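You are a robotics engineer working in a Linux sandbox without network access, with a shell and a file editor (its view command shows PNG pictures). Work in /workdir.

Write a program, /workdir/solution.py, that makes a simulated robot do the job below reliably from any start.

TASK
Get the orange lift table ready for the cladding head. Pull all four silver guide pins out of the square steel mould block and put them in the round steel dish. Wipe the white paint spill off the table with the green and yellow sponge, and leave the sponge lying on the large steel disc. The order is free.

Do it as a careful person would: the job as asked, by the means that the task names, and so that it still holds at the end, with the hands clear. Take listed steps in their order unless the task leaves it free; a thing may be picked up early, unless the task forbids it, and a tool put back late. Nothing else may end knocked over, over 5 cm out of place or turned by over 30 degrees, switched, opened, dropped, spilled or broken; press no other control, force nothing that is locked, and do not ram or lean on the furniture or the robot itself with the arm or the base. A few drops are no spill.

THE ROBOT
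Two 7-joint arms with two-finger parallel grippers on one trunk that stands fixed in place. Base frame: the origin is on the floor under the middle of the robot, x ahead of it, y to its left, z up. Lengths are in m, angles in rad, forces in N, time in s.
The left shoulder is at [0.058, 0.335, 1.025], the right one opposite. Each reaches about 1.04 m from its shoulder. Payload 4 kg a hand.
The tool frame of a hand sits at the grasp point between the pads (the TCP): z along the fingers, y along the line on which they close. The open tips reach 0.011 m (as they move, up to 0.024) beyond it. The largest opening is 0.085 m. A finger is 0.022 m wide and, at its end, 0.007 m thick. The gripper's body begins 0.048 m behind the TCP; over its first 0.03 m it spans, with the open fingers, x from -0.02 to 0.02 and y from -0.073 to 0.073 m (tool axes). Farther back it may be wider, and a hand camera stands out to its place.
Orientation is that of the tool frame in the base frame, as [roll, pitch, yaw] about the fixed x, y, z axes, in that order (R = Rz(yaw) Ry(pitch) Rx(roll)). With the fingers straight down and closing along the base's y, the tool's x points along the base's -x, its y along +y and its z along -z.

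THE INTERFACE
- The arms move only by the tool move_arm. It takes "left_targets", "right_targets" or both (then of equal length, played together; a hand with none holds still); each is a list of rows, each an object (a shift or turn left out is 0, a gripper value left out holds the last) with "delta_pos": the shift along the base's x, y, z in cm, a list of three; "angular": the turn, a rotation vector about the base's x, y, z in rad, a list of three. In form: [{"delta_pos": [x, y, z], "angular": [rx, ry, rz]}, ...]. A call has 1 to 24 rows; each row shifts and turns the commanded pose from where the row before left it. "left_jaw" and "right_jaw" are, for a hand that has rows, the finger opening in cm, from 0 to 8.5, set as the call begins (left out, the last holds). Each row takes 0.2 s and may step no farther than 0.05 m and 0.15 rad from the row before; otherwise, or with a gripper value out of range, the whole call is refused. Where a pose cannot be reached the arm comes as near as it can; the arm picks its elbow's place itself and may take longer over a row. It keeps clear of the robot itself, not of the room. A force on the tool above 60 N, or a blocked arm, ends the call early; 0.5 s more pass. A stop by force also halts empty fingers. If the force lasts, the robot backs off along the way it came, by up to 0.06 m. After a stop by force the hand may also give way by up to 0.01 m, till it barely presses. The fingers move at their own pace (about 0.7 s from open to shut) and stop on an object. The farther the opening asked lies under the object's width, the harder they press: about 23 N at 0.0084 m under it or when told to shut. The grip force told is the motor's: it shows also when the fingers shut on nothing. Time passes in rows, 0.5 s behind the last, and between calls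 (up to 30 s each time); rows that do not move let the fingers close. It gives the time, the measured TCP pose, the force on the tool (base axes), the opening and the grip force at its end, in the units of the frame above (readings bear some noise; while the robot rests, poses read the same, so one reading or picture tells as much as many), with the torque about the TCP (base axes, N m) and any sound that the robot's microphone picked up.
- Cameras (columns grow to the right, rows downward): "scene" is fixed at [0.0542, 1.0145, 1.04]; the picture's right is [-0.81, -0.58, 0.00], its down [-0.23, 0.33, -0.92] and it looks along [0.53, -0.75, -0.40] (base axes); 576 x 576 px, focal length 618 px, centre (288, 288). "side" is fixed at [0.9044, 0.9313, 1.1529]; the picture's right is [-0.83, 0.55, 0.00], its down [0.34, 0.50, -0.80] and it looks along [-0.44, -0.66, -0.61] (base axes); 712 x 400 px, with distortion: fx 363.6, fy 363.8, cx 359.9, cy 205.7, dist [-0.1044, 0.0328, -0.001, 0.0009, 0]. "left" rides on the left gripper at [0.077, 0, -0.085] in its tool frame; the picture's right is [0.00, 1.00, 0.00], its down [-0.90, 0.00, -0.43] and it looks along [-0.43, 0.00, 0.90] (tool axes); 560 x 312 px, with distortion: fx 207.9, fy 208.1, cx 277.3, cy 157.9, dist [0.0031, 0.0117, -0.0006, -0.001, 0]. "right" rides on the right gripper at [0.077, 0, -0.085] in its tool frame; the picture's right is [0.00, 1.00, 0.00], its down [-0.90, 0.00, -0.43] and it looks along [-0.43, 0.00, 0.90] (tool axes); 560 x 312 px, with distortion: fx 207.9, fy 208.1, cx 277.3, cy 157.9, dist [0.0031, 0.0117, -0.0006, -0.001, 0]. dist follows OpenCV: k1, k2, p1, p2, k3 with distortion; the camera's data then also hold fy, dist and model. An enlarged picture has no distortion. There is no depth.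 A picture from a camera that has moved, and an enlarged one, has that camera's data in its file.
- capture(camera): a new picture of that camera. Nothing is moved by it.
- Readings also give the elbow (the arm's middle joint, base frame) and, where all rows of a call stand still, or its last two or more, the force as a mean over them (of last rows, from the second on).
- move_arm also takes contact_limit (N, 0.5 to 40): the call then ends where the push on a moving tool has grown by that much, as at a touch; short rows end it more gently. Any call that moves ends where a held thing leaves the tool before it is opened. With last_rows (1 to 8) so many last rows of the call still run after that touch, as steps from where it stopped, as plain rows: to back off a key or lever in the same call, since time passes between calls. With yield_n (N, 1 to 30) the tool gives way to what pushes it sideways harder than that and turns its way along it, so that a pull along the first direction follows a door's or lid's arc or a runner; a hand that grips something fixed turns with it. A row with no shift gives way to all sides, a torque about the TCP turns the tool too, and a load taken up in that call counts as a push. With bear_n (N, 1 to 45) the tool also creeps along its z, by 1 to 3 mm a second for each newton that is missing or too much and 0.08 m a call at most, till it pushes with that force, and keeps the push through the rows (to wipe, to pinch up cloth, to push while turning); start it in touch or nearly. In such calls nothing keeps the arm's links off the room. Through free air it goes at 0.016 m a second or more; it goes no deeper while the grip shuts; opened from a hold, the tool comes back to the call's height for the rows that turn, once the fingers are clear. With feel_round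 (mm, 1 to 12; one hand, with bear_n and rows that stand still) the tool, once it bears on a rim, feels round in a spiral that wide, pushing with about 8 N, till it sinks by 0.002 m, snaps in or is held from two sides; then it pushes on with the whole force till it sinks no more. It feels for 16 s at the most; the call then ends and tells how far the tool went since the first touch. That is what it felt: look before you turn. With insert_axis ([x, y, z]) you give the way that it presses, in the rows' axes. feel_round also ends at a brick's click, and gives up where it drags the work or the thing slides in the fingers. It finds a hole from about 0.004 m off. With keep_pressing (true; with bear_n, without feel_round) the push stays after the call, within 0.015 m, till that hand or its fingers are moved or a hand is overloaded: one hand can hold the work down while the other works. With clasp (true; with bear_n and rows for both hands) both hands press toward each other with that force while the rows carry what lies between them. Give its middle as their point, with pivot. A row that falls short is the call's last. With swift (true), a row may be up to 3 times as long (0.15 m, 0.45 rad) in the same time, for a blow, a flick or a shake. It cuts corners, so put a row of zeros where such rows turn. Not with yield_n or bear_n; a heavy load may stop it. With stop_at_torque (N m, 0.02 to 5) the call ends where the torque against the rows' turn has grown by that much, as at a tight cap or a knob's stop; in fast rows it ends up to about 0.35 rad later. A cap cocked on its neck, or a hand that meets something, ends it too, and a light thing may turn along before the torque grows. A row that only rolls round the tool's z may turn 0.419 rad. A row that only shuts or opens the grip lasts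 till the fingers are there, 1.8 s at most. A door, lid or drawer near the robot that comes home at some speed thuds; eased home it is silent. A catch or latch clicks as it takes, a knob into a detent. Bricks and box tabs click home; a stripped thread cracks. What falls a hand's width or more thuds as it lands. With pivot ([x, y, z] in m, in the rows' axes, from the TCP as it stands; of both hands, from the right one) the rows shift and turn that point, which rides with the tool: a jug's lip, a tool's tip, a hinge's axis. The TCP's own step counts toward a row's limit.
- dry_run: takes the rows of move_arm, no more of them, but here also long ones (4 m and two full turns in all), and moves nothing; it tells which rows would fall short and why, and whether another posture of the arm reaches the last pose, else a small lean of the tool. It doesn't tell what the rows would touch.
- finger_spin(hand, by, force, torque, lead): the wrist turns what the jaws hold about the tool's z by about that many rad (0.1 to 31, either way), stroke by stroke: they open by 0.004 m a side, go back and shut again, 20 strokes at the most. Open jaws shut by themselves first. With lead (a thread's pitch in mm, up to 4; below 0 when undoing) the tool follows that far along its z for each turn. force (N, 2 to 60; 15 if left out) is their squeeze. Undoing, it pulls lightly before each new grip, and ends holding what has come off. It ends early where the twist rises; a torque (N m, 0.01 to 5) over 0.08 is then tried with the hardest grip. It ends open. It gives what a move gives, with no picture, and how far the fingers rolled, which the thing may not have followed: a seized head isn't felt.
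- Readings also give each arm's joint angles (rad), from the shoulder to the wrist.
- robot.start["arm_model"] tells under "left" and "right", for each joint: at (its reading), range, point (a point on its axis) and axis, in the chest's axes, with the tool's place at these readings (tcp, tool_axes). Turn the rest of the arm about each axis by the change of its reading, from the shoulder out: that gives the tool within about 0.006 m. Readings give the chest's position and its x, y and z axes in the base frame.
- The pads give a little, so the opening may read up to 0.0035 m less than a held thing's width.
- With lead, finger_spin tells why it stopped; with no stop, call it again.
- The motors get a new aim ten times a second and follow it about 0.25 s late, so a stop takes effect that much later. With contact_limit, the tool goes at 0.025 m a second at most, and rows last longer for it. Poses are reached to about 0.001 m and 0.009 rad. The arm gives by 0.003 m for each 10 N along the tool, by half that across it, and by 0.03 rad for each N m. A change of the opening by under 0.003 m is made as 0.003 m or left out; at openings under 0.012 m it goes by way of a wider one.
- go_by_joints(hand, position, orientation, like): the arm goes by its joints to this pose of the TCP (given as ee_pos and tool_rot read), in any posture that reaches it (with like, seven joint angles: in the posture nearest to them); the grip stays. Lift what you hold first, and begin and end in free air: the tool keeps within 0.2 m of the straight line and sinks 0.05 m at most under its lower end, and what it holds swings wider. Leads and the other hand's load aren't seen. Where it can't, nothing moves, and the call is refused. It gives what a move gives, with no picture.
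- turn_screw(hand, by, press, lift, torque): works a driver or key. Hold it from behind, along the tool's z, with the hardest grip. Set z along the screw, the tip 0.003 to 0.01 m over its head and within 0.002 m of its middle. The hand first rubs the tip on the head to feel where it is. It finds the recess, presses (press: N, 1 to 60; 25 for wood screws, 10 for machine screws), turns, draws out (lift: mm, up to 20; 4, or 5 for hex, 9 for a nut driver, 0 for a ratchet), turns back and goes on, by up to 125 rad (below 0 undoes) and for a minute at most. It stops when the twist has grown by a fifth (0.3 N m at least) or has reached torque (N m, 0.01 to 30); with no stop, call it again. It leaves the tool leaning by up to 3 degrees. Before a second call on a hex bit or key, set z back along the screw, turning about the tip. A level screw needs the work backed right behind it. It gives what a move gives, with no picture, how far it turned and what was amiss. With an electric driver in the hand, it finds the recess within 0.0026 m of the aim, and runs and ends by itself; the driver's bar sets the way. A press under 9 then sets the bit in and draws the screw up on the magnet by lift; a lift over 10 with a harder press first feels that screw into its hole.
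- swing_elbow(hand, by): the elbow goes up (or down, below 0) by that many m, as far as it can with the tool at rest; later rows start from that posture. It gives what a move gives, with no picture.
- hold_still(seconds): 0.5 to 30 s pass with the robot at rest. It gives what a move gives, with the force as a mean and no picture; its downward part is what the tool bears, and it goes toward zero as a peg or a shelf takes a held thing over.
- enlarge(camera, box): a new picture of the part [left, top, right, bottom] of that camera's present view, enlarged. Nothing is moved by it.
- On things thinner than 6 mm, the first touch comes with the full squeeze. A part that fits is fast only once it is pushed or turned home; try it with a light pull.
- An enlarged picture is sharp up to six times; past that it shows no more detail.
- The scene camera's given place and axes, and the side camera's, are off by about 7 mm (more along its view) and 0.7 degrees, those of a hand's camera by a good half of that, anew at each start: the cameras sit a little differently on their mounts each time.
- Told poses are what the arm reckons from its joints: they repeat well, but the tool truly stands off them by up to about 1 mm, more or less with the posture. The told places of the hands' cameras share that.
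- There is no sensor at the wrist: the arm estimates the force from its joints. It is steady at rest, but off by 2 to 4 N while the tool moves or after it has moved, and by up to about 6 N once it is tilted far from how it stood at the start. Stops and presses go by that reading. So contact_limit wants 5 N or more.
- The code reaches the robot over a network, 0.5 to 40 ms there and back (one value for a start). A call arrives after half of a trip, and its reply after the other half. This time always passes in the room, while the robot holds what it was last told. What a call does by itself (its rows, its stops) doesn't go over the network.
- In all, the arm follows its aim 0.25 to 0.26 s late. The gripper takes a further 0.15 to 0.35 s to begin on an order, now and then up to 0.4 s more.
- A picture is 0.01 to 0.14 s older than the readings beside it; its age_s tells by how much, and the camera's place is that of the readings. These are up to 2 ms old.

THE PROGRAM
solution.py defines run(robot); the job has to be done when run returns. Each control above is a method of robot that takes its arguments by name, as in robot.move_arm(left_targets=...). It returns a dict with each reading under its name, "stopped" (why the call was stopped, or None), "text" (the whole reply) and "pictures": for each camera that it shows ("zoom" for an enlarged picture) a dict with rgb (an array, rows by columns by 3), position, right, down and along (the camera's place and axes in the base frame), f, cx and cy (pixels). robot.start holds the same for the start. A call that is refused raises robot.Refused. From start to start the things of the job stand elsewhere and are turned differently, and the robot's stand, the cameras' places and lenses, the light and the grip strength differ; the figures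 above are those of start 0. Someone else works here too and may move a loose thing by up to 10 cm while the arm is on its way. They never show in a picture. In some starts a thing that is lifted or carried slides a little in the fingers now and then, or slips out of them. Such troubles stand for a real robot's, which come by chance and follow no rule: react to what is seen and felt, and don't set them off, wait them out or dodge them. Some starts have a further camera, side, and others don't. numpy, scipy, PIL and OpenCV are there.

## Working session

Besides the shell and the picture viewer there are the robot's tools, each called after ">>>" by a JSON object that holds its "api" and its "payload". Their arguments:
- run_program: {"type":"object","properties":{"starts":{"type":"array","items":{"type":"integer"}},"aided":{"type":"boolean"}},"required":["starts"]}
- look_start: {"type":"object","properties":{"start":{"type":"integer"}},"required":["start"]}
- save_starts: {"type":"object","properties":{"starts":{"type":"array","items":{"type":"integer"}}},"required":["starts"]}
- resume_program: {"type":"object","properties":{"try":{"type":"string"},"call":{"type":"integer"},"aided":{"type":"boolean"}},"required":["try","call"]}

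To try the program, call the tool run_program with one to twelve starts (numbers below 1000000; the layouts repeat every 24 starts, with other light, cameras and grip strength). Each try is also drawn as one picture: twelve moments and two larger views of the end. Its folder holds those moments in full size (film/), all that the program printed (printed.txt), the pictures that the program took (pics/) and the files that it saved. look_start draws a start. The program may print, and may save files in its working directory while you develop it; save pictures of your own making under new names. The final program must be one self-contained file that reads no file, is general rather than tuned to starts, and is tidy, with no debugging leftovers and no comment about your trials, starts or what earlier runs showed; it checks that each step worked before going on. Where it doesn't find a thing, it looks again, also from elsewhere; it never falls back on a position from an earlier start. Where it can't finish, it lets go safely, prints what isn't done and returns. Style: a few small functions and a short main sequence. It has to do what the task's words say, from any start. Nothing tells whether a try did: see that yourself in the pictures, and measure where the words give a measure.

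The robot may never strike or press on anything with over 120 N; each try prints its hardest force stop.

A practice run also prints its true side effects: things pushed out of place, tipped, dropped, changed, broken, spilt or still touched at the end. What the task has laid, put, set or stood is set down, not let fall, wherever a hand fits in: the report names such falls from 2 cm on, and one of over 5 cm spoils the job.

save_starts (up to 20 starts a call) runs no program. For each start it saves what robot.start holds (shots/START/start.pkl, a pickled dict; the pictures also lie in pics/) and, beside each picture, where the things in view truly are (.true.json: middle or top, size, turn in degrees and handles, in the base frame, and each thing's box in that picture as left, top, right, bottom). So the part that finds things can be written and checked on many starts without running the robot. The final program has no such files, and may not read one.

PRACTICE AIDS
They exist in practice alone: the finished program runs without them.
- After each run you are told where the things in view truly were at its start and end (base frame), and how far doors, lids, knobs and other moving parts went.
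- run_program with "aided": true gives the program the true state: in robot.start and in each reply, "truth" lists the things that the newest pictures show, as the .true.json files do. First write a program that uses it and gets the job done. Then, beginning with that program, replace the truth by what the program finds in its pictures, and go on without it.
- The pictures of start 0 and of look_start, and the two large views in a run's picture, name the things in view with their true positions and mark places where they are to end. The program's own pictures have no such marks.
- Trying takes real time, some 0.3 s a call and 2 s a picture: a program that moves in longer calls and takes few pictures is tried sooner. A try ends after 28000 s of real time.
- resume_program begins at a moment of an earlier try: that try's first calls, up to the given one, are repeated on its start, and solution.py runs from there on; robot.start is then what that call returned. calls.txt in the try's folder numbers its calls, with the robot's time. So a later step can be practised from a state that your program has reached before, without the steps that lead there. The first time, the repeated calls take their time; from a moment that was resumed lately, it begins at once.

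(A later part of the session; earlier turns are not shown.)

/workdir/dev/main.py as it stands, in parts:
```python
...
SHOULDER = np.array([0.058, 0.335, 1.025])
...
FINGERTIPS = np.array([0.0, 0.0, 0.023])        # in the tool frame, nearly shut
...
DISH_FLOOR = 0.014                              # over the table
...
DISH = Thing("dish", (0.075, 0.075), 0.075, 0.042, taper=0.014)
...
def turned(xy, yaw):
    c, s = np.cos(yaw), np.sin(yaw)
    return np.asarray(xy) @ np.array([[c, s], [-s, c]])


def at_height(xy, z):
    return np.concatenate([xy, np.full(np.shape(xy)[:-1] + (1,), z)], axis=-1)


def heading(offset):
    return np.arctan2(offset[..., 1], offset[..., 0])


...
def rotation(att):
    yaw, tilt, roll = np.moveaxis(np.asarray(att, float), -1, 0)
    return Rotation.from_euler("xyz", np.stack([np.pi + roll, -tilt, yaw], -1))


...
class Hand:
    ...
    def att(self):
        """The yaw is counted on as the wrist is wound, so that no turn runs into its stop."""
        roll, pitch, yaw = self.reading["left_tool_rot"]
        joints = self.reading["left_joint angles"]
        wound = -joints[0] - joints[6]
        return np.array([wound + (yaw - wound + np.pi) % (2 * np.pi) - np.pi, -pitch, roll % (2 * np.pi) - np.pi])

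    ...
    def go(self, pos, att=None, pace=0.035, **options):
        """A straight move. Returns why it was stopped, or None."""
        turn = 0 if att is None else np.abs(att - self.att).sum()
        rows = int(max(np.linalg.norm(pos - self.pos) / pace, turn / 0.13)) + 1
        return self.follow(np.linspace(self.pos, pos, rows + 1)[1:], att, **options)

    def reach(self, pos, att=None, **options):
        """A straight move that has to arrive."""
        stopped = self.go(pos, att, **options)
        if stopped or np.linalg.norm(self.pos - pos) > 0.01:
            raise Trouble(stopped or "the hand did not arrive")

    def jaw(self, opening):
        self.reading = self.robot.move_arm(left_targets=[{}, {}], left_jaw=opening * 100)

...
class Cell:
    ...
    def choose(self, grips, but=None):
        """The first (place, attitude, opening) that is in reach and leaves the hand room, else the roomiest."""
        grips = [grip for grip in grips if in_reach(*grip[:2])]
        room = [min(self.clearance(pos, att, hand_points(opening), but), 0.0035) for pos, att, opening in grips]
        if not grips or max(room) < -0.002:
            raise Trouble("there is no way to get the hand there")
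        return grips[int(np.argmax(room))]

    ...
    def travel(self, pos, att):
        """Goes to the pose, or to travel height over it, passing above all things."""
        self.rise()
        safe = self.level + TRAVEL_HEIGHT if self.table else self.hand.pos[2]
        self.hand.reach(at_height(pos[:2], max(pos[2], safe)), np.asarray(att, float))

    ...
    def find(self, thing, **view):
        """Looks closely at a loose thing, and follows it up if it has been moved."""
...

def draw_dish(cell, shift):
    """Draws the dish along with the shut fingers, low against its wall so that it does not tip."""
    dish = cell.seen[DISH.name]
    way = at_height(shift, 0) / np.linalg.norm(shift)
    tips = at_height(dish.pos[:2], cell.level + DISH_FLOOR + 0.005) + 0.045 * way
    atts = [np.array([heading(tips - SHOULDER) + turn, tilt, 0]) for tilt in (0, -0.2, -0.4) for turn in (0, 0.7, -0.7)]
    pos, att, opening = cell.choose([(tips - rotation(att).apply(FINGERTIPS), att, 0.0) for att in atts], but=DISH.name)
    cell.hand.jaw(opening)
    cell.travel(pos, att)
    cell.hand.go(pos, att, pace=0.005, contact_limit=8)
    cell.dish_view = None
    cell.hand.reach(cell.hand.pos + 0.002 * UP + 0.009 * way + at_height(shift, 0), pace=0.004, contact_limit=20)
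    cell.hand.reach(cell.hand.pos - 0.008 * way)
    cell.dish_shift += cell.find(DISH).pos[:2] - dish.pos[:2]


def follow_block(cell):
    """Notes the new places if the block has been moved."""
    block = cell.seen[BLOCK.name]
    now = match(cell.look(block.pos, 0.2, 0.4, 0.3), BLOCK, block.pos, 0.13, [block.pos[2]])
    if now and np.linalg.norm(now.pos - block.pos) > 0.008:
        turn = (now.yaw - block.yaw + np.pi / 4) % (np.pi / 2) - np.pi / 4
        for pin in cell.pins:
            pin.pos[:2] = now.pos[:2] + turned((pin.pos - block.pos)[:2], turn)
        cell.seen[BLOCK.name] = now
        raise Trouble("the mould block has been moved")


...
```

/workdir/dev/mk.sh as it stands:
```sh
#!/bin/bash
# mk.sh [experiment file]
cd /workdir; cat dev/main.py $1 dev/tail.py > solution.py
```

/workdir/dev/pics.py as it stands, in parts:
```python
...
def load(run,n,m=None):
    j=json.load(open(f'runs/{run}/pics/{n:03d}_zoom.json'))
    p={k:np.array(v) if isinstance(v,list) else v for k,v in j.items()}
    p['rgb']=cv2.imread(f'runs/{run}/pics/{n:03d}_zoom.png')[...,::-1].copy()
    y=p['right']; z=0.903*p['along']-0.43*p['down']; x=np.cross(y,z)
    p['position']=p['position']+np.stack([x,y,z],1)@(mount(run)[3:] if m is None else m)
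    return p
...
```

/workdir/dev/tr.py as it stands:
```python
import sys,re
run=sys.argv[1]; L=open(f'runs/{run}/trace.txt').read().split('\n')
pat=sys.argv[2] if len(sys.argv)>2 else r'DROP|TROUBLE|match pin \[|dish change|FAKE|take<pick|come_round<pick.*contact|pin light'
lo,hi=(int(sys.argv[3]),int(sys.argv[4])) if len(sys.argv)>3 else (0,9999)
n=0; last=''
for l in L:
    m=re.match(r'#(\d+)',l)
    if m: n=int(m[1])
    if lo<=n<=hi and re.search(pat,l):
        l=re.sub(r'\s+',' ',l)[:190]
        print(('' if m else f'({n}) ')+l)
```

>>> {"api": "run_program", "payload": {"starts": [128,132,140,122,125,127,130,134], "aided": true}}

```text
start 128: the program ran to its end; ended at 948 s after 606 calls; force stops 0; side effects: pin was dropped, not set down; sponge was laid on the spill, not wiped over it; guide pin was let fall 8 cm into its place; guide pin was let fall 4 cm into its place; picture: runs/021_start128/film.png
truly, at the start (base frame, m): guide pin middle [0.606, 0.277, 0.564], turned -135.0 degrees; steel parts dish middle [0.392, 0.235, 0.536], turned 49.0 degrees; guide pin middle [0.502, 0.161, 0.564], turned -135.0 degrees; guide pin middle [0.707, 0.186, 0.564], turned -135.0 degrees; guide pin middle [0.603, 0.07, 0.564], turned -135.0 degrees; sponge middle [0.745, 0.255, 0.531]; large steel disc middle [0.859, 0.398, 0.526], turned -87.0 degrees; mould block middle [0.605, 0.173, 0.54], turned -132.0 degrees; lift table top middle [0.635, 0.221, 0.507], slid to -0.0 (shut -0.16, open 0.16)
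truly, at the end (base frame, m): guide pin middle [0.384, 0.2, 0.538], turned 76.0 degrees; steel parts dish middle [0.392, 0.235, 0.536], turned 49.0 degrees; guide pin middle [0.429, 0.194, 0.554], turned -124.0 degrees; guide pin middle [0.381, 0.223, 0.539], turned -109.0 degrees; guide pin middle [0.486, 0.16, 0.594], turned -129.0 degrees; sponge middle [0.745, 0.255, 0.531]; large steel disc middle [0.859, 0.398, 0.526], turned -87.0 degrees; mould block middle [0.605, 0.173, 0.54], turned -132.0 degrees; lift table top middle [0.635, 0.221, 0.507], slid to -0.0 (shut -0.16, open 0.16)
truly, parts that move: lift table top slides from -160 (shut) to 160 (open) mm: -0 at the start, -0 to -0 on the way, -0 at the end; inner lift cross arm turns from -22 (shut) to 26 (open) degrees: -0 at the start, -0 to -0 on the way, -0 at the end; outer lift cross arm turns from -22 (shut) to 26 (open) degrees: -0 at the start, -0 to -0 on the way, -0 at the end; lift ram rod slides from -80 (shut) to 160 (open) mm: -0 at the start, -0 to -0 on the way, -0 at the end; right screen wing turns from 0 (shut) to 47 (open) degrees: -0 at the start, -0 to -0 on the way, -0 at the end
move_pin: let go on the way
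move_pin: let go on the way
move_pin: the pin had to be moved into the open first
move_pin: let go on the way
move_pin: the pin is not to be seen in the dish
move_pin: the pin is not to be seen in the dish
move_pin: the pin is not to be seen in the dish
move_pin: the pin is not to be seen in the dish
move_pin: the pin is not to be seen in the dish
move_pin: let go over the hole
move_pin: the pin is not to be seen in the dish
move_pin: the pin is not to be seen in the dish
move_pin: the pin is not to be seen in the dish
move_pin: the pin is not to be seen in the dish
move_pin: the pin is not to be seen in the dish
move_pin: the pin is not to be seen in the dish
Not done: pin 3 into the dish

start 132: the program ran to its end; ended at 732 s after 444 calls; force stops 0; side effects: sponge was laid on the spill, not wiped over it; picture: runs/021_start132/film.png
truly, at the start (base frame, m): guide pin middle [0.571, 0.312, 0.564], turned -135.0 degrees; steel parts dish middle [0.305, 0.156, 0.536], turned -22.0 degrees; guide pin middle [0.466, 0.196, 0.564], turned -135.0 degrees; guide pin middle [0.672, 0.221, 0.564], turned -135.0 degrees; guide pin middle [0.568, 0.105, 0.564], turned -135.0 degrees; sponge middle [0.74, 0.537, 0.531]; large steel disc middle [0.761, 0.337, 0.526], turned -71.0 degrees; mould block middle [0.569, 0.209, 0.54], turned -132.0 degrees; lift table top middle [0.599, 0.256, 0.507], slid to -0.0 (shut -0.16, open 0.16)
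truly, at the end (base frame, m): guide pin middle [0.266, 0.18, 0.538], turned -144.0 degrees; steel parts dish middle [0.269, 0.17, 0.536], turned -22.0 degrees; guide pin middle [0.289, 0.194, 0.539], turned -128.0 degrees; guide pin middle [0.269, 0.152, 0.538], turned -120.0 degrees; guide pin middle [0.247, 0.139, 0.538], turned -129.0 degrees; sponge middle [0.74, 0.537, 0.531]; large steel disc middle [0.761, 0.337, 0.526], turned -71.0 degrees; mould block middle [0.569, 0.209, 0.54], turned -132.0 degrees; lift table top middle [0.599, 0.256, 0.507], slid to -0.0 (shut -0.16, open 0.16)
truly, parts that move: lift table top slides from -160 (shut) to 160 (open) mm: -0 at the start, -0 to -0 on the way, -0 at the end; inner lift cross arm turns from -22 (shut) to 26 (open) degrees: -0 at the start, -0 to -0 on the way, -0 at the end; outer lift cross arm turns from -22 (shut) to 26 (open) degrees: -0 at the start, -0 to -0 on the way, -0 at the end; right screen wing turns from 0 (shut) to 47 (open) degrees: -0 at the start, -0 to -0 on the way, -0 at the end
move_pin: let go on the way
move_pin: the dish had to be drawn away from the pin
move_pin: stopped in row 4 (left hand): the held thing left the tool; the commanded pose is now the measured one
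move_pin: the dish had to be drawn away from the pin
move_pin: let go on the way
move_pin: let go on the way
move_pin: stopped in row 3 (left hand): the held thing left the tool; the commanded pose is now the measured one
move_pin: let go on the way
move_pin: the pin did not come along
move_pin: the pin had to be moved into the open first
Done.

start 140: the program ran to its end; ended at 468 s after 301 calls; force stops 0; side effects: pin was dropped, not set down; sponge was laid on the spill, not wiped over it; guide pin was let fall 10 cm into its place; picture: runs/021_start140/film.png
truly, at the start (base frame, m): guide pin middle [0.571, 0.312, 0.564], turned -135.0 degrees; steel parts dish middle [0.334, 0.255, 0.536], turned 137.0 degrees; guide pin middle [0.466, 0.196, 0.564], turned -135.0 degrees; guide pin middle [0.672, 0.221, 0.564], turned -135.0 degrees; guide pin middle [0.568, 0.105, 0.564], turned -135.0 degrees; sponge middle [0.614, 0.547, 0.531]; large steel disc middle [0.682, 0.386, 0.526], turned -47.0 degrees; mould block middle [0.569, 0.209, 0.54], turned -132.0 degrees; lift table top middle [0.599, 0.256, 0.507], slid to -0.0 (shut -0.16, open 0.16)
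truly, at the end (base frame, m): guide pin middle [0.326, 0.21, 0.539], turned 71.0 degrees; steel parts dish middle [0.334, 0.255, 0.536], turned 137.0 degrees; guide pin middle [0.34, 0.287, 0.539], turned -106.0 degrees; guide pin middle [0.352, 0.259, 0.538], turned -104.0 degrees; guide pin middle [0.332, 0.242, 0.538], turned -106.0 degrees; sponge middle [0.614, 0.547, 0.531]; large steel disc middle [0.682, 0.386, 0.526], turned -47.0 degrees; mould block middle [0.569, 0.209, 0.54], turned -132.0 degrees; lift table top middle [0.599, 0.256, 0.507], slid to -0.0 (shut -0.16, open 0.16)
truly, parts that move: lift table top slides from -160 (shut) to 160 (open) mm: -0 at the start, -0 to -0 on the way, -0 at the end; inner lift cross arm turns from -22 (shut) to 26 (open) degrees: -0 at the start, -0 to -0 on the way, -0 at the end; outer lift cross arm turns from -22 (shut) to 26 (open) degrees: -0 at the start, -0 to -0 on the way, -0 at the end; right screen wing turns from 0 (shut) to 47 (open) degrees: -0 at the start, -0 to -0 on the way, -0 at the end
move_pin: let go on the way
move_pin: let go on the way
move_pin: let go over the hole
move_pin: the pin is not to be seen in the dish
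move_pin: the pin is not to be seen in the dish
move_pin: let go on the way
Done.

start 122: the program ran to its end; ended at 301 s after 193 calls; force stops 0; side effects: pin was dropped, not set down; sponge was laid on the spill, not wiped over it; guide pin was let fall 10 cm into its place; picture: runs/021_start122/film.png
truly, at the start (base frame, m): guide pin middle [0.571, 0.312, 0.564], turned -135.0 degrees; steel parts dish middle [0.336, 0.18, 0.536], turned -135.0 degrees; guide pin middle [0.466, 0.196, 0.564], turned -135.0 degrees; guide pin middle [0.672, 0.221, 0.564], turned -135.0 degrees; guide pin middle [0.568, 0.105, 0.564], turned -135.0 degrees; sponge middle [0.643, 0.565, 0.531]; large steel disc middle [0.797, 0.415, 0.526], turned -21.0 degrees; mould block middle [0.569, 0.209, 0.54], turned -132.0 degrees; lift table top middle [0.599, 0.256, 0.507], slid to -0.0 (shut -0.16, open 0.16)
truly, at the end (base frame, m): guide pin middle [0.349, 0.195, 0.539], turned -127.0 degrees; steel parts dish middle [0.336, 0.18, 0.536], turned -135.0 degrees; guide pin middle [0.317, 0.151, 0.538], turned -168.0 degrees; guide pin middle [0.328, 0.186, 0.538], turned -159.0 degrees; guide pin middle [0.371, 0.197, 0.538], turned -134.0 degrees; sponge middle [0.643, 0.565, 0.531]; large steel disc middle [0.797, 0.415, 0.526], turned -21.0 degrees; mould block middle [0.569, 0.209, 0.54], turned -132.0 degrees; lift table top middle [0.599, 0.256, 0.507], slid to -0.0 (shut -0.16, open 0.16)
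truly, parts that move: lift table top slides from -160 (shut) to 160 (open) mm: -0 at the start, -0 to -0 on the way, -0 at the end; inner lift cross arm turns from -22 (shut) to 26 (open) degrees: -0 at the start, -0 to -0 on the way, -0 at the end; outer lift cross arm turns from -22 (shut) to 26 (open) degrees: -0 at the start, -0 to -0 on the way, -0 at the end; right screen wing turns from 0 (shut) to 47 (open) degrees: -0 at the start, -0 to -0 on the way, -0 at the end; lift ram rod slides from -80 (shut) to 160 (open) mm: -0 at the start, -0 to -0 on the way, -0 at the end
move_pin: let go on the way
move_pin: let go over the hole
move_pin: let go on the way
move_pin: let go over the hole
Done.

start 125: the program ran to its end; ended at 462 s after 306 calls; force stops 0; side effects: sponge was laid on the spill, not wiped over it; picture: runs/021_start125/film.png
truly, at the start (base frame, m): guide pin middle [0.606, 0.348, 0.564], turned -135.0 degrees; steel parts dish middle [0.39, 0.142, 0.536], turned -112.0 degrees; guide pin middle [0.502, 0.232, 0.564], turned -135.0 degrees; guide pin middle [0.707, 0.257, 0.564], turned -135.0 degrees; guide pin middle [0.603, 0.141, 0.564], turned -135.0 degrees; sponge middle [0.727, 0.602, 0.531]; large steel disc middle [0.826, 0.395, 0.526], turned 157.0 degrees; mould block middle [0.605, 0.244, 0.54], turned -132.0 degrees; lift table top middle [0.635, 0.292, 0.507], slid to -0.0 (shut -0.16, open 0.16)
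truly, at the end (base frame, m): guide pin middle [0.388, 0.157, 0.538], turned 54.0 degrees; steel parts dish middle [0.39, 0.142, 0.536], turned -112.0 degrees; guide pin middle [0.416, 0.176, 0.538], turned 80.0 degrees; guide pin middle [0.38, 0.137, 0.538], turned -122.0 degrees; guide pin middle [0.368, 0.116, 0.538], turned -124.0 degrees; sponge middle [0.727, 0.602, 0.531]; large steel disc middle [0.826, 0.395, 0.526], turned 157.0 degrees; mould block middle [0.605, 0.244, 0.54], turned -132.0 degrees; lift table top middle [0.635, 0.292, 0.507], slid to -0.0 (shut -0.16, open 0.16)
truly, parts that move: lift table top slides from -160 (shut) to 160 (open) mm: -0 at the start, -0 to -0 on the way, -0 at the end; inner lift cross arm turns from -22 (shut) to 26 (open) degrees: -0 at the start, -0 to -0 on the way, -0 at the end; outer lift cross arm turns from -22 (shut) to 26 (open) degrees: -0 at the start, -0 to -0 on the way, -0 at the end; right screen wing turns from 0 (shut) to 47 (open) degrees: -0 at the start, -0 to -0 on the way, -0 at the end
move_pin: let go over the hole
move_pin: the pin is not to be seen in the dish
move_pin: the pin is not to be seen in the dish
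move_pin: let go on the way
move_pin: let go on the way
move_pin: the pin did not come along
move_pin: let go on the way
Done.

start 127: the program ran to its end; ended at 468 s after 273 calls; force stops 0; side effects: sponge was laid on the spill, not wiped over it; picture: runs/021_start127/film.png
truly, at the start (base frame, m): guide pin middle [0.571, 0.312, 0.564], turned -135.0 degrees; steel parts dish middle [0.401, 0.054, 0.536], turned -120.0 degrees; guide pin middle [0.466, 0.196, 0.564], turned -135.0 degrees; guide pin middle [0.672, 0.221, 0.564], turned -135.0 degrees; guide pin middle [0.568, 0.105, 0.564], turned -135.0 degrees; sponge middle [0.648, 0.605, 0.531]; large steel disc middle [0.863, 0.364, 0.526], turned -144.0 degrees; mould block middle [0.569, 0.209, 0.54], turned -132.0 degrees; lift table top middle [0.599, 0.256, 0.507], slid to -0.0 (shut -0.16, open 0.16)
truly, at the end (base frame, m): guide pin middle [0.359, 0.046, 0.538], turned -122.0 degrees; steel parts dish middle [0.372, 0.063, 0.536], turned -119.0 degrees; guide pin middle [0.383, 0.084, 0.539], turned -131.0 degrees; guide pin middle [0.373, 0.064, 0.539], turned -130.0 degrees; guide pin middle [0.344, 0.033, 0.539], turned -119.0 degrees; sponge middle [0.648, 0.605, 0.531]; large steel disc middle [0.863, 0.364, 0.526], turned -144.0 degrees; mould block middle [0.569, 0.209, 0.54], turned -132.0 degrees; lift table top middle [0.599, 0.256, 0.507], slid to -0.0 (shut -0.16, open 0.16)
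truly, parts that move: lift table top slides from -160 (shut) to 160 (open) mm: -0 at the start, -0 to -0 on the way, -0 at the end; inner lift cross arm turns from -22 (shut) to 26 (open) degrees: -0 at the start, -0 to -0 on the way, -0 at the end; outer lift cross arm turns from -22 (shut) to 26 (open) degrees: -0 at the start, -0 to -0 on the way, -0 at the end; right screen wing turns from 0 (shut) to 47 (open) degrees: -0 at the start, -0 to -0 on the way, -0 at the end
move_pin: let go over the hole
move_pin: let go over the hole
move_pin: let go on the way
move_pin: the dish had to be drawn away from the pin
move_pin: the pin had to be moved into the open first
move_pin: let go on the way
Done.

start 130: the program ran to its end; ended at 445 s after 259 calls; force stops 0; side effects: pin was dropped, not set down; pin was dropped, not set down; sponge was laid on the spill, not wiped over it; guide pin was let fall 10 cm into its place; guide pin was let fall 8 cm into its place; picture: runs/021_start130/film.png
truly, at the start (base frame, m): guide pin middle [0.606, 0.277, 0.564], turned -135.0 degrees; steel parts dish middle [0.344, 0.117, 0.536], turned 31.0 degrees; guide pin middle [0.502, 0.161, 0.564], turned -135.0 degrees; guide pin middle [0.707, 0.186, 0.564], turned -135.0 degrees; guide pin middle [0.603, 0.07, 0.564], turned -135.0 degrees; sponge middle [0.656, 0.538, 0.531]; large steel disc middle [0.815, 0.38, 0.526], turned 64.0 degrees; mould block middle [0.605, 0.173, 0.54], turned -132.0 degrees; lift table top middle [0.635, 0.221, 0.507], slid to -0.0 (shut -0.16, open 0.16)
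truly, at the end (base frame, m): guide pin middle [0.354, 0.157, 0.539], turned -95.0 degrees; steel parts dish middle [0.344, 0.117, 0.536], turned 31.0 degrees; guide pin middle [0.307, 0.104, 0.538], turned -16.0 degrees; guide pin middle [0.344, 0.108, 0.549], turned -136.0 degrees; guide pin middle [0.351, 0.093, 0.538], turned -43.0 degrees; sponge middle [0.656, 0.538, 0.531]; large steel disc middle [0.815, 0.38, 0.526], turned 64.0 degrees; mould block middle [0.605, 0.173, 0.54], turned -132.0 degrees; lift table top middle [0.635, 0.221, 0.507], slid to -0.0 (shut -0.16, open 0.16)
truly, parts that move: lift table top slides from -160 (shut) to 160 (open) mm: -0 at the start, -0 to -0 on the way, -0 at the end; inner lift cross arm turns from -22 (shut) to 26 (open) degrees: -0 at the start, -0 to -0 on the way, -0 at the end; outer lift cross arm turns from -22 (shut) to 26 (open) degrees: -0 at the start, -0 to -0 on the way, -0 at the end; right screen wing turns from 0 (shut) to 47 (open) degrees: -0 at the start, -0 to -0 on the way, -0 at the end; lowering valve knob turns from 0 (shut) to 90 (open) degrees: 0 at the start, 0 to 0 on the way, 0 at the end; lift pump plunger slides from 0 (shut) to 40 (open) mm: -0 at the start, -0 to -0 on the way, -0 at the end; left screen wing turns from 0 (shut) to 25 (open) degrees: 0 at the start, 0 to 0 on the way, 0 at the end
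move_pin: let go on the way
move_pin: let go on the way
move_pin: let go on the way
move_pin: the pin had to be moved into the open first
move_pin: let go over the hole
Done.

start 134: the program ran to its end; ended at 950 s after 608 calls; force stops 0; side effects: pin was dropped, not set down; sponge was laid on the spill, not wiped over it; guide pin was let fall 10 cm into its place; picture: runs/021_start134/film.png
truly, at the start (base frame, m): guide pin middle [0.606, 0.277, 0.564], turned -135.0 degrees; steel parts dish middle [0.376, 0.095, 0.536], turned 30.0 degrees; guide pin middle [0.502, 0.161, 0.564], turned -135.0 degrees; guide pin middle [0.707, 0.186, 0.564], turned -135.0 degrees; guide pin middle [0.603, 0.07, 0.564], turned -135.0 degrees; sponge middle [0.646, 0.516, 0.531]; large steel disc middle [0.839, 0.366, 0.526], turned -88.0 degrees; mould block middle [0.605, 0.173, 0.54], turned -132.0 degrees; lift table top middle [0.635, 0.221, 0.507], slid to -0.0 (shut -0.16, open 0.16)
truly, at the end (base frame, m): guide pin middle [0.383, 0.104, 0.539], turned 53.0 degrees; steel parts dish middle [0.376, 0.095, 0.536], turned 30.0 degrees; guide pin middle [0.334, 0.095, 0.538], turned -13.0 degrees; guide pin middle [0.445, 0.148, 0.525], turned -154.0 degrees; guide pin middle [0.349, 0.085, 0.548], turned -64.0 degrees; sponge middle [0.646, 0.516, 0.531]; large steel disc middle [0.839, 0.366, 0.526], turned -88.0 degrees; mould block middle [0.605, 0.173, 0.54], turned -132.0 degrees; lift table top middle [0.635, 0.221, 0.507], slid to -0.0 (shut -0.16, open 0.16)
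truly, parts that move: lift table top slides from -160 (shut) to 160 (open) mm: -0 at the start, -0 to -0 on the way, -0 at the end; inner lift cross arm turns from -22 (shut) to 26 (open) degrees: -0 at the start, -0 to -0 on the way, -0 at the end; outer lift cross arm turns from -22 (shut) to 26 (open) degrees: -0 at the start, -0 to -0 on the way, -0 at the end; right screen wing turns from 0 (shut) to 47 (open) degrees: -0 at the start, -0 to -0 on the way, -0 at the end
move_pin: let go on the way
move_pin: let go over the hole
move_pin: let go on the way
move_pin: the pin had to be moved into the open first
move_pin: let go on the way
move_pin: the dish had to be drawn away from the pin
move_pin: the dish had to be drawn away from the pin
move_pin: the dish had to be drawn away from the pin
move_pin: the dish had to be drawn away from the pin
move_pin: the dish had to be drawn away from the pin
move_pin: the dish had to be drawn away from the pin
move_pin: the dish had to be drawn away from the pin
move_pin: the dish had to be drawn away from the pin
move_pin: the dish had to be drawn away from the pin
move_pin: the dish had to be drawn away from the pin
move_pin: the dish had to be drawn away from the pin
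Not done: pin 4 into the dish
```

```bash
cd /workdir; python3 dev/tr.py 021_start134 'draw_dish<find|match dish|DROP' | cut -c1-200 | sed -n 14,48p; python3 - <<'E'
import re,glob,numpy as np
A=[]
for f in glob.glob('runs/0[12]*_start*/trace.txt'):
    for l in open(f):
        m=re.search(r'\] \[([-\d., ]+)\] F .* J \[([-\d., ]+)\]',l)
        if m:
            r=eval(m[1]); J=eval(m[2]); A.append([r[2],*J])
A=np.array(A); w=lambda x:(x+np.pi)%(2*np.pi)-np.pi
print(len(A),'flipped',np.mean(np.abs(A[:,5])>1.8))
for name,e in (('1,7',-A[:,1]-A[:,7]),('1,5,7',-A[:,1]-A[:,5]-A[:,7])):
    d=w(A[:,0]-e); print(name,np.percentile(d,[0,0.1,1,50,99,99.9,100]).round(2))
print(np.percentile(A[:,1:],[0,1,99,100],axis=0))
import pickle
print([j['range'] for j in pickle.load(open('shots/0/start.pkl','rb'))['arm_model']['left']['joints']] if 'joints' in pickle.load(open('shots/0/start.pkl','rb'))['arm_model']['left'] else pickle.load(open('shots/0/start.pkl','rb'))['arm_model']['left'])
E
```

```text
(209) DROP way [0.448 0.0969 0.6649] [([0.383, 0.104, 0.538], 87), ([0.336, 0.094, 0.538], 87), ([0.445, 0.148, 0.525], 87), ([0.351, 0.081, 0.549], 65)]
(229) match dish [0.3785 0.094 0.5542 0. ] 0.809 0.787
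#234 402.6 jaw<draw_dish<find_fallen_pin 2 {'left_jaw': 0.0} [0.3936, 0.1709, 0.7521] [-3.138, -0.215, -0.46] F [0.9, -1.2, 0.2] w 0.0 25.9 J [0.4, 0.6, -0.0, 2.3, -0.1, -0.0, 0.1] 
#236 407.4 follow2<draw_dish<find_fallen_pin 21 {'contact_limit': 8} [0.3338, 0.0928, 0.594] [3.136, 0.002, -0.721] F [-1.4, -0.8, 2.4] w 0.0 27.1 J [0.7, 1.1, -0.0, 2.1, -0.1, -0.0, 0.1] st
#237 410.5 follow2<draw_dish<find_fallen_pin 13 {'contact_limit': 20} [0.2845, 0.0937, 0.596] [3.136, 0.002, -0.721] F [0.6, -0.1, 0.3] w 0.0 26.8 J [0.8, 1.1, -0.0, 2.2, -0.1, -0.2, 0.0] 
#238 411.2 follow2<draw_dish<find_fallen_pin 1 [0.2922, 0.0936, 0.596] [3.136, 0.002, -0.721] F [-0.3, -0.3, 0.7] w 0.0 26.6 J [0.8, 1.1, -0.0, 2.2, -0.1, -0.1, 0.1] 
(241) match dish [0.3777 0.0941 0.5542 0. ] 0.813 0.805
(246) match dish [0.3777 0.094 0.5542 0. ] 0.81 0.81
(268) match dish [0.3775 0.0942 0.5542 0. ] 0.807 0.806
#273 471.3 jaw<draw_dish<find_fallen_pin 2 {'left_jaw': 0.0} [0.3934, 0.1682, 0.7513] [-3.136, -0.222, -0.457] F [0.3, -0.4, 1.4] w 0.0 26.4 J [0.5, 0.6, 0.0, 2.3, 0.1, -0.1, -0.1] 
#275 476.3 follow2<draw_dish<find_fallen_pin 21 {'contact_limit': 8} [0.3333, 0.0938, 0.5938] [3.138, -0.002, -0.721] F [0.2, -0.9, 1.3] w 0.0 26.5 J [0.7, 1.1, 0.0, 2.1, 0.1, -0.0, -0.0] st
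#276 479.4 follow2<draw_dish<find_fallen_pin 13 {'contact_limit': 20} [0.2849, 0.0945, 0.5959] [3.14, -0.002, -0.719] F [0.7, -0.2, 0.8] w 0.0 26.4 J [0.8, 1.1, -0.0, 2.2, 0.0, -0.2, -0.1] 
#277 480.9 follow2<draw_dish<find_fallen_pin 1 [0.2916, 0.0944, 0.5962] [3.14, -0.002, -0.721] F [-0.2, -0.6, -0.1] w 0.0 26.6 J [0.8, 1.1, 0.0, 2.2, 0.0, -0.1, -0.1] 
(280) match dish [0.3781 0.0942 0.5542 0. ] 0.811 0.807
(282) match dish [0.3775 0.094 0.5542 0. ] 0.814 0.81
(304) match dish [0.3793 0.0922 0.5542 0. ] 0.81 0.774
#309 518.9 jaw<draw_dish<find_fallen_pin 2 {'left_jaw': 0.0} [0.3948, 0.1701, 0.752] [-3.138, -0.213, -0.457] F [-0.2, -0.5, 0.9] w 0.0 27.2 J [0.4, 0.6, -0.0, 2.3, -0.1, -0.0, 0.1] 
#311 524.6 follow2<draw_dish<find_fallen_pin 21 {'contact_limit': 8} [0.3339, 0.0913, 0.5938] [3.141, 0.0, -0.719] F [-1.2, -0.4, 1.7] w 0.0 23.2 J [0.7, 1.1, -0.0, 2.1, -0.1, -0.0, 0.1] sto
#312 527.7 follow2<draw_dish<find_fallen_pin 13 {'contact_limit': 20} [0.2839, 0.0915, 0.5959] [3.141, 0.0, -0.721] F [0.2, -0.2, -0.2] w 0.0 26.6 J [0.8, 1.1, -0.0, 2.2, -0.2, -0.2, 0.1] 
#313 529.2 follow2<draw_dish<find_fallen_pin 1 [0.291, 0.0923, 0.5956] [3.141, 0.0, -0.719] F [-0.4, 0.3, -0.3] w 0.0 26.8 J [0.8, 1.1, -0.0, 2.2, -0.2, -0.1, 0.1] 
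(316) match dish [0.3778 0.0943 0.5542 0. ] 0.811 0.788
(318) match dish [0.3768 0.0941 0.5542 0. ] 0.813 0.803
(340) match dish [0.3775 0.0937 0.5542 0. ] 0.813 0.805
#345 568.3 jaw<draw_dish<find_fallen_pin 2 {'left_jaw': 0.0} [0.3936, 0.1699, 0.7526] [3.141, -0.21, -0.461] F [0.0, -0.6, 0.7] w 0.0 26.0 J [0.4, 0.6, -0.0, 2.3, -0.4, -0.0, 0.4] 
#347 573.9 follow2<draw_dish<find_fallen_pin 21 {'contact_limit': 8} [0.3324, 0.09, 0.5937] [3.141, -0.002, -0.726] F [-0.7, -0.6, 2.4] w 0.0 26.9 J [0.7, 1.1, -0.0, 2.1, -0.3, -0.0, 0.4] st
#348 576.9 follow2<draw_dish<find_fallen_pin 12 {'contact_limit': 20} [0.2853, 0.089, 0.5959] [3.141, -0.002, -0.726] F [0.8, -1.9, 0.0] w 0.0 26.5 J [0.8, 1.1, -0.1, 2.2, -0.4, -0.2, 0.3] 
#349 578.3 follow2<draw_dish<find_fallen_pin 1 [0.2931, 0.0887, 0.5957] [3.141, -0.002, -0.726] F [-1.0, -2.0, 0.2] w 0.0 27.0 J [0.8, 1.1, -0.1, 2.2, -0.4, -0.1, 0.3] 
(352) match dish [0.3774 0.0938 0.5542 0. ] 0.812 0.812
(354) match dish [0.3781 0.0944 0.5542 0. ] 0.81 0.805
(376) match dish [0.3779 0.0941 0.5542 0. ] 0.811 0.81
#381 617.8 jaw<draw_dish<find_fallen_pin 2 {'left_jaw': 0.0} [0.3934, 0.1687, 0.7521] [-3.14, -0.215, -0.461] F [-1.0, -0.8, -0.6] w 0.0 26.8 J [0.4, 0.6, -0.0, 2.3, -0.3, -0.0, 0.3] 
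#383 622.9 follow2<draw_dish<find_fallen_pin 21 {'contact_limit': 8} [0.3336, 0.0905, 0.5938] [3.142, 0.002, -0.724] F [-0.4, -0.7, 1.8] w 0.0 22.6 J [0.7, 1.1, -0.0, 2.1, -0.3, -0.0, 0.3] s
#384 625.8 follow2<draw_dish<find_fallen_pin 12 {'contact_limit': 20} [0.2865, 0.089, 0.5956] [3.142, 0.003, -0.724] F [0.6, -1.7, 0.5] w 0.0 26.4 J [0.8, 1.1, -0.1, 2.2, -0.3, -0.1, 0.3] 
#385 626.5 follow2<draw_dish<find_fallen_pin 1 [0.2946, 0.0893, 0.5956] [3.142, 0.003, -0.724] F [-0.5, -1.7, 0.4] w 0.0 26.9 J [0.8, 1.1, -0.0, 2.2, -0.3, -0.1, 0.3] 
(388) match dish [0.3783 0.0937 0.5542 0. ] 0.808 0.802
4382 flipped 0.015289821999087174
1,7 [-2.94 -2.63 -1.97 -0.23  0.76  1.14  1.14]
1,5,7 [-0.98 -0.88 -0.58 -0.02  0.41  0.71  0.72]
[[-1.6    0.2   -1.2    0.5   -1.    -1.5   -2.8  ]
 [-0.6    0.2   -1.     0.781 -0.5   -0.9   -2.1  ]
 [ 1.     1.4    0.7    2.4    2.2    1.4    1.5  ]
 [ 1.1    1.6    1.     2.5    2.7    1.6    2.5  ]]
{'at': [-0.48241, 0.70058, 0.24016, 1.63206, -0.20839, 0.83252, -2.33263], 'range': [[-3.05433, 3.05433], [-2.19911, 2.19911], [-3.05433, 3.05433], [0.03491, 2.53073], [-3.05433, 3.05433], [-2.04204, 2.04204], [-3.05433, 3.05433]], 'point': [[0.06, 0.33, -0.1284], [0.0575, 0.3348, 0.0], [0.1747, 0.4033, 0.1608], [0.2987, 0.4613, 0.3207], [0.4093, 0.568, 0.1797], [0.4636, 0.6246, 0.1085], [0.4639, 0.6247, -0.0589]], 'axis': [[0.0, 0.0, -1.0], [-0.4639, 0.8859, 0.0], [0.5711, 0.2991, 0.7645], [-0.6116, 0.7761, 0.1533], [0.5115, 0.5358, -0.6718], [-0.7232, 0.6906, 0.0001], [0.001, 0.0012, -1.0]], 'slides': [False, False, False, False, False, False, False], 'tcp': [0.464, 0.6249, -0.201], 'tool_axes': [[-1.0, 0.0005, -0.001], [0.0005, 1.0, 0.0012], [0.001, 0.0012, -1.0]]}
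```

```bash
cd /workdir; python3 - <<'E'
s=open('dev/main.py').read()
a=s.index('def draw_dish'); b=s.index('def follow_block')
s=s[:a]+'''def draw_dish(cell, shift):
    """Draws the dish along with the shut fingers, low against its wall so that it does not tip."""
    hand, dish = cell.hand, cell.seen[DISH.name]
    way = shift / np.linalg.norm(shift)
    cell.dish_view = None
    hand.jaw(0.0)
    for aside in 0, 0.8, -0.8:      # till the fingers do not come down on a pin
        tips = at_height(dish.pos[:2] + turned(0.045 * way, aside), cell.level + DISH_FLOOR + 0.005)
        atts = [np.array([heading(tips - SHOULDER) + turn, tilt, 0]) for tilt in (0, -0.2, -0.4) for turn in (0, 0.7, -0.7)]
        pos, att, _ = cell.choose([(tips - rotation(att).apply(FINGERTIPS), att, 0.0) for att in atts], but=DISH.name)
        cell.travel(pos, att)
        if not hand.go(pos, att, pace=0.005, contact_limit=8):
            break
    hand.reach(hand.pos + at_height(shift + 0.009 * way, 0.002), pace=0.004, contact_limit=20)
    hand.reach(hand.pos - at_height(0.008 * way, 0))
    cell.dish_shift += cell.find(DISH).pos[:2] - dish.pos[:2]


'''+s[b:]
s=s.replace("        wound = -joints[0] - joints[6]\n","        wound = -joints[0] - joints[4] - joints[6]\n")
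open('dev/main.py','w').write(s)
E
dev/mk.sh; python3 -m py_compile solution.py
```

```text
(no output)
```

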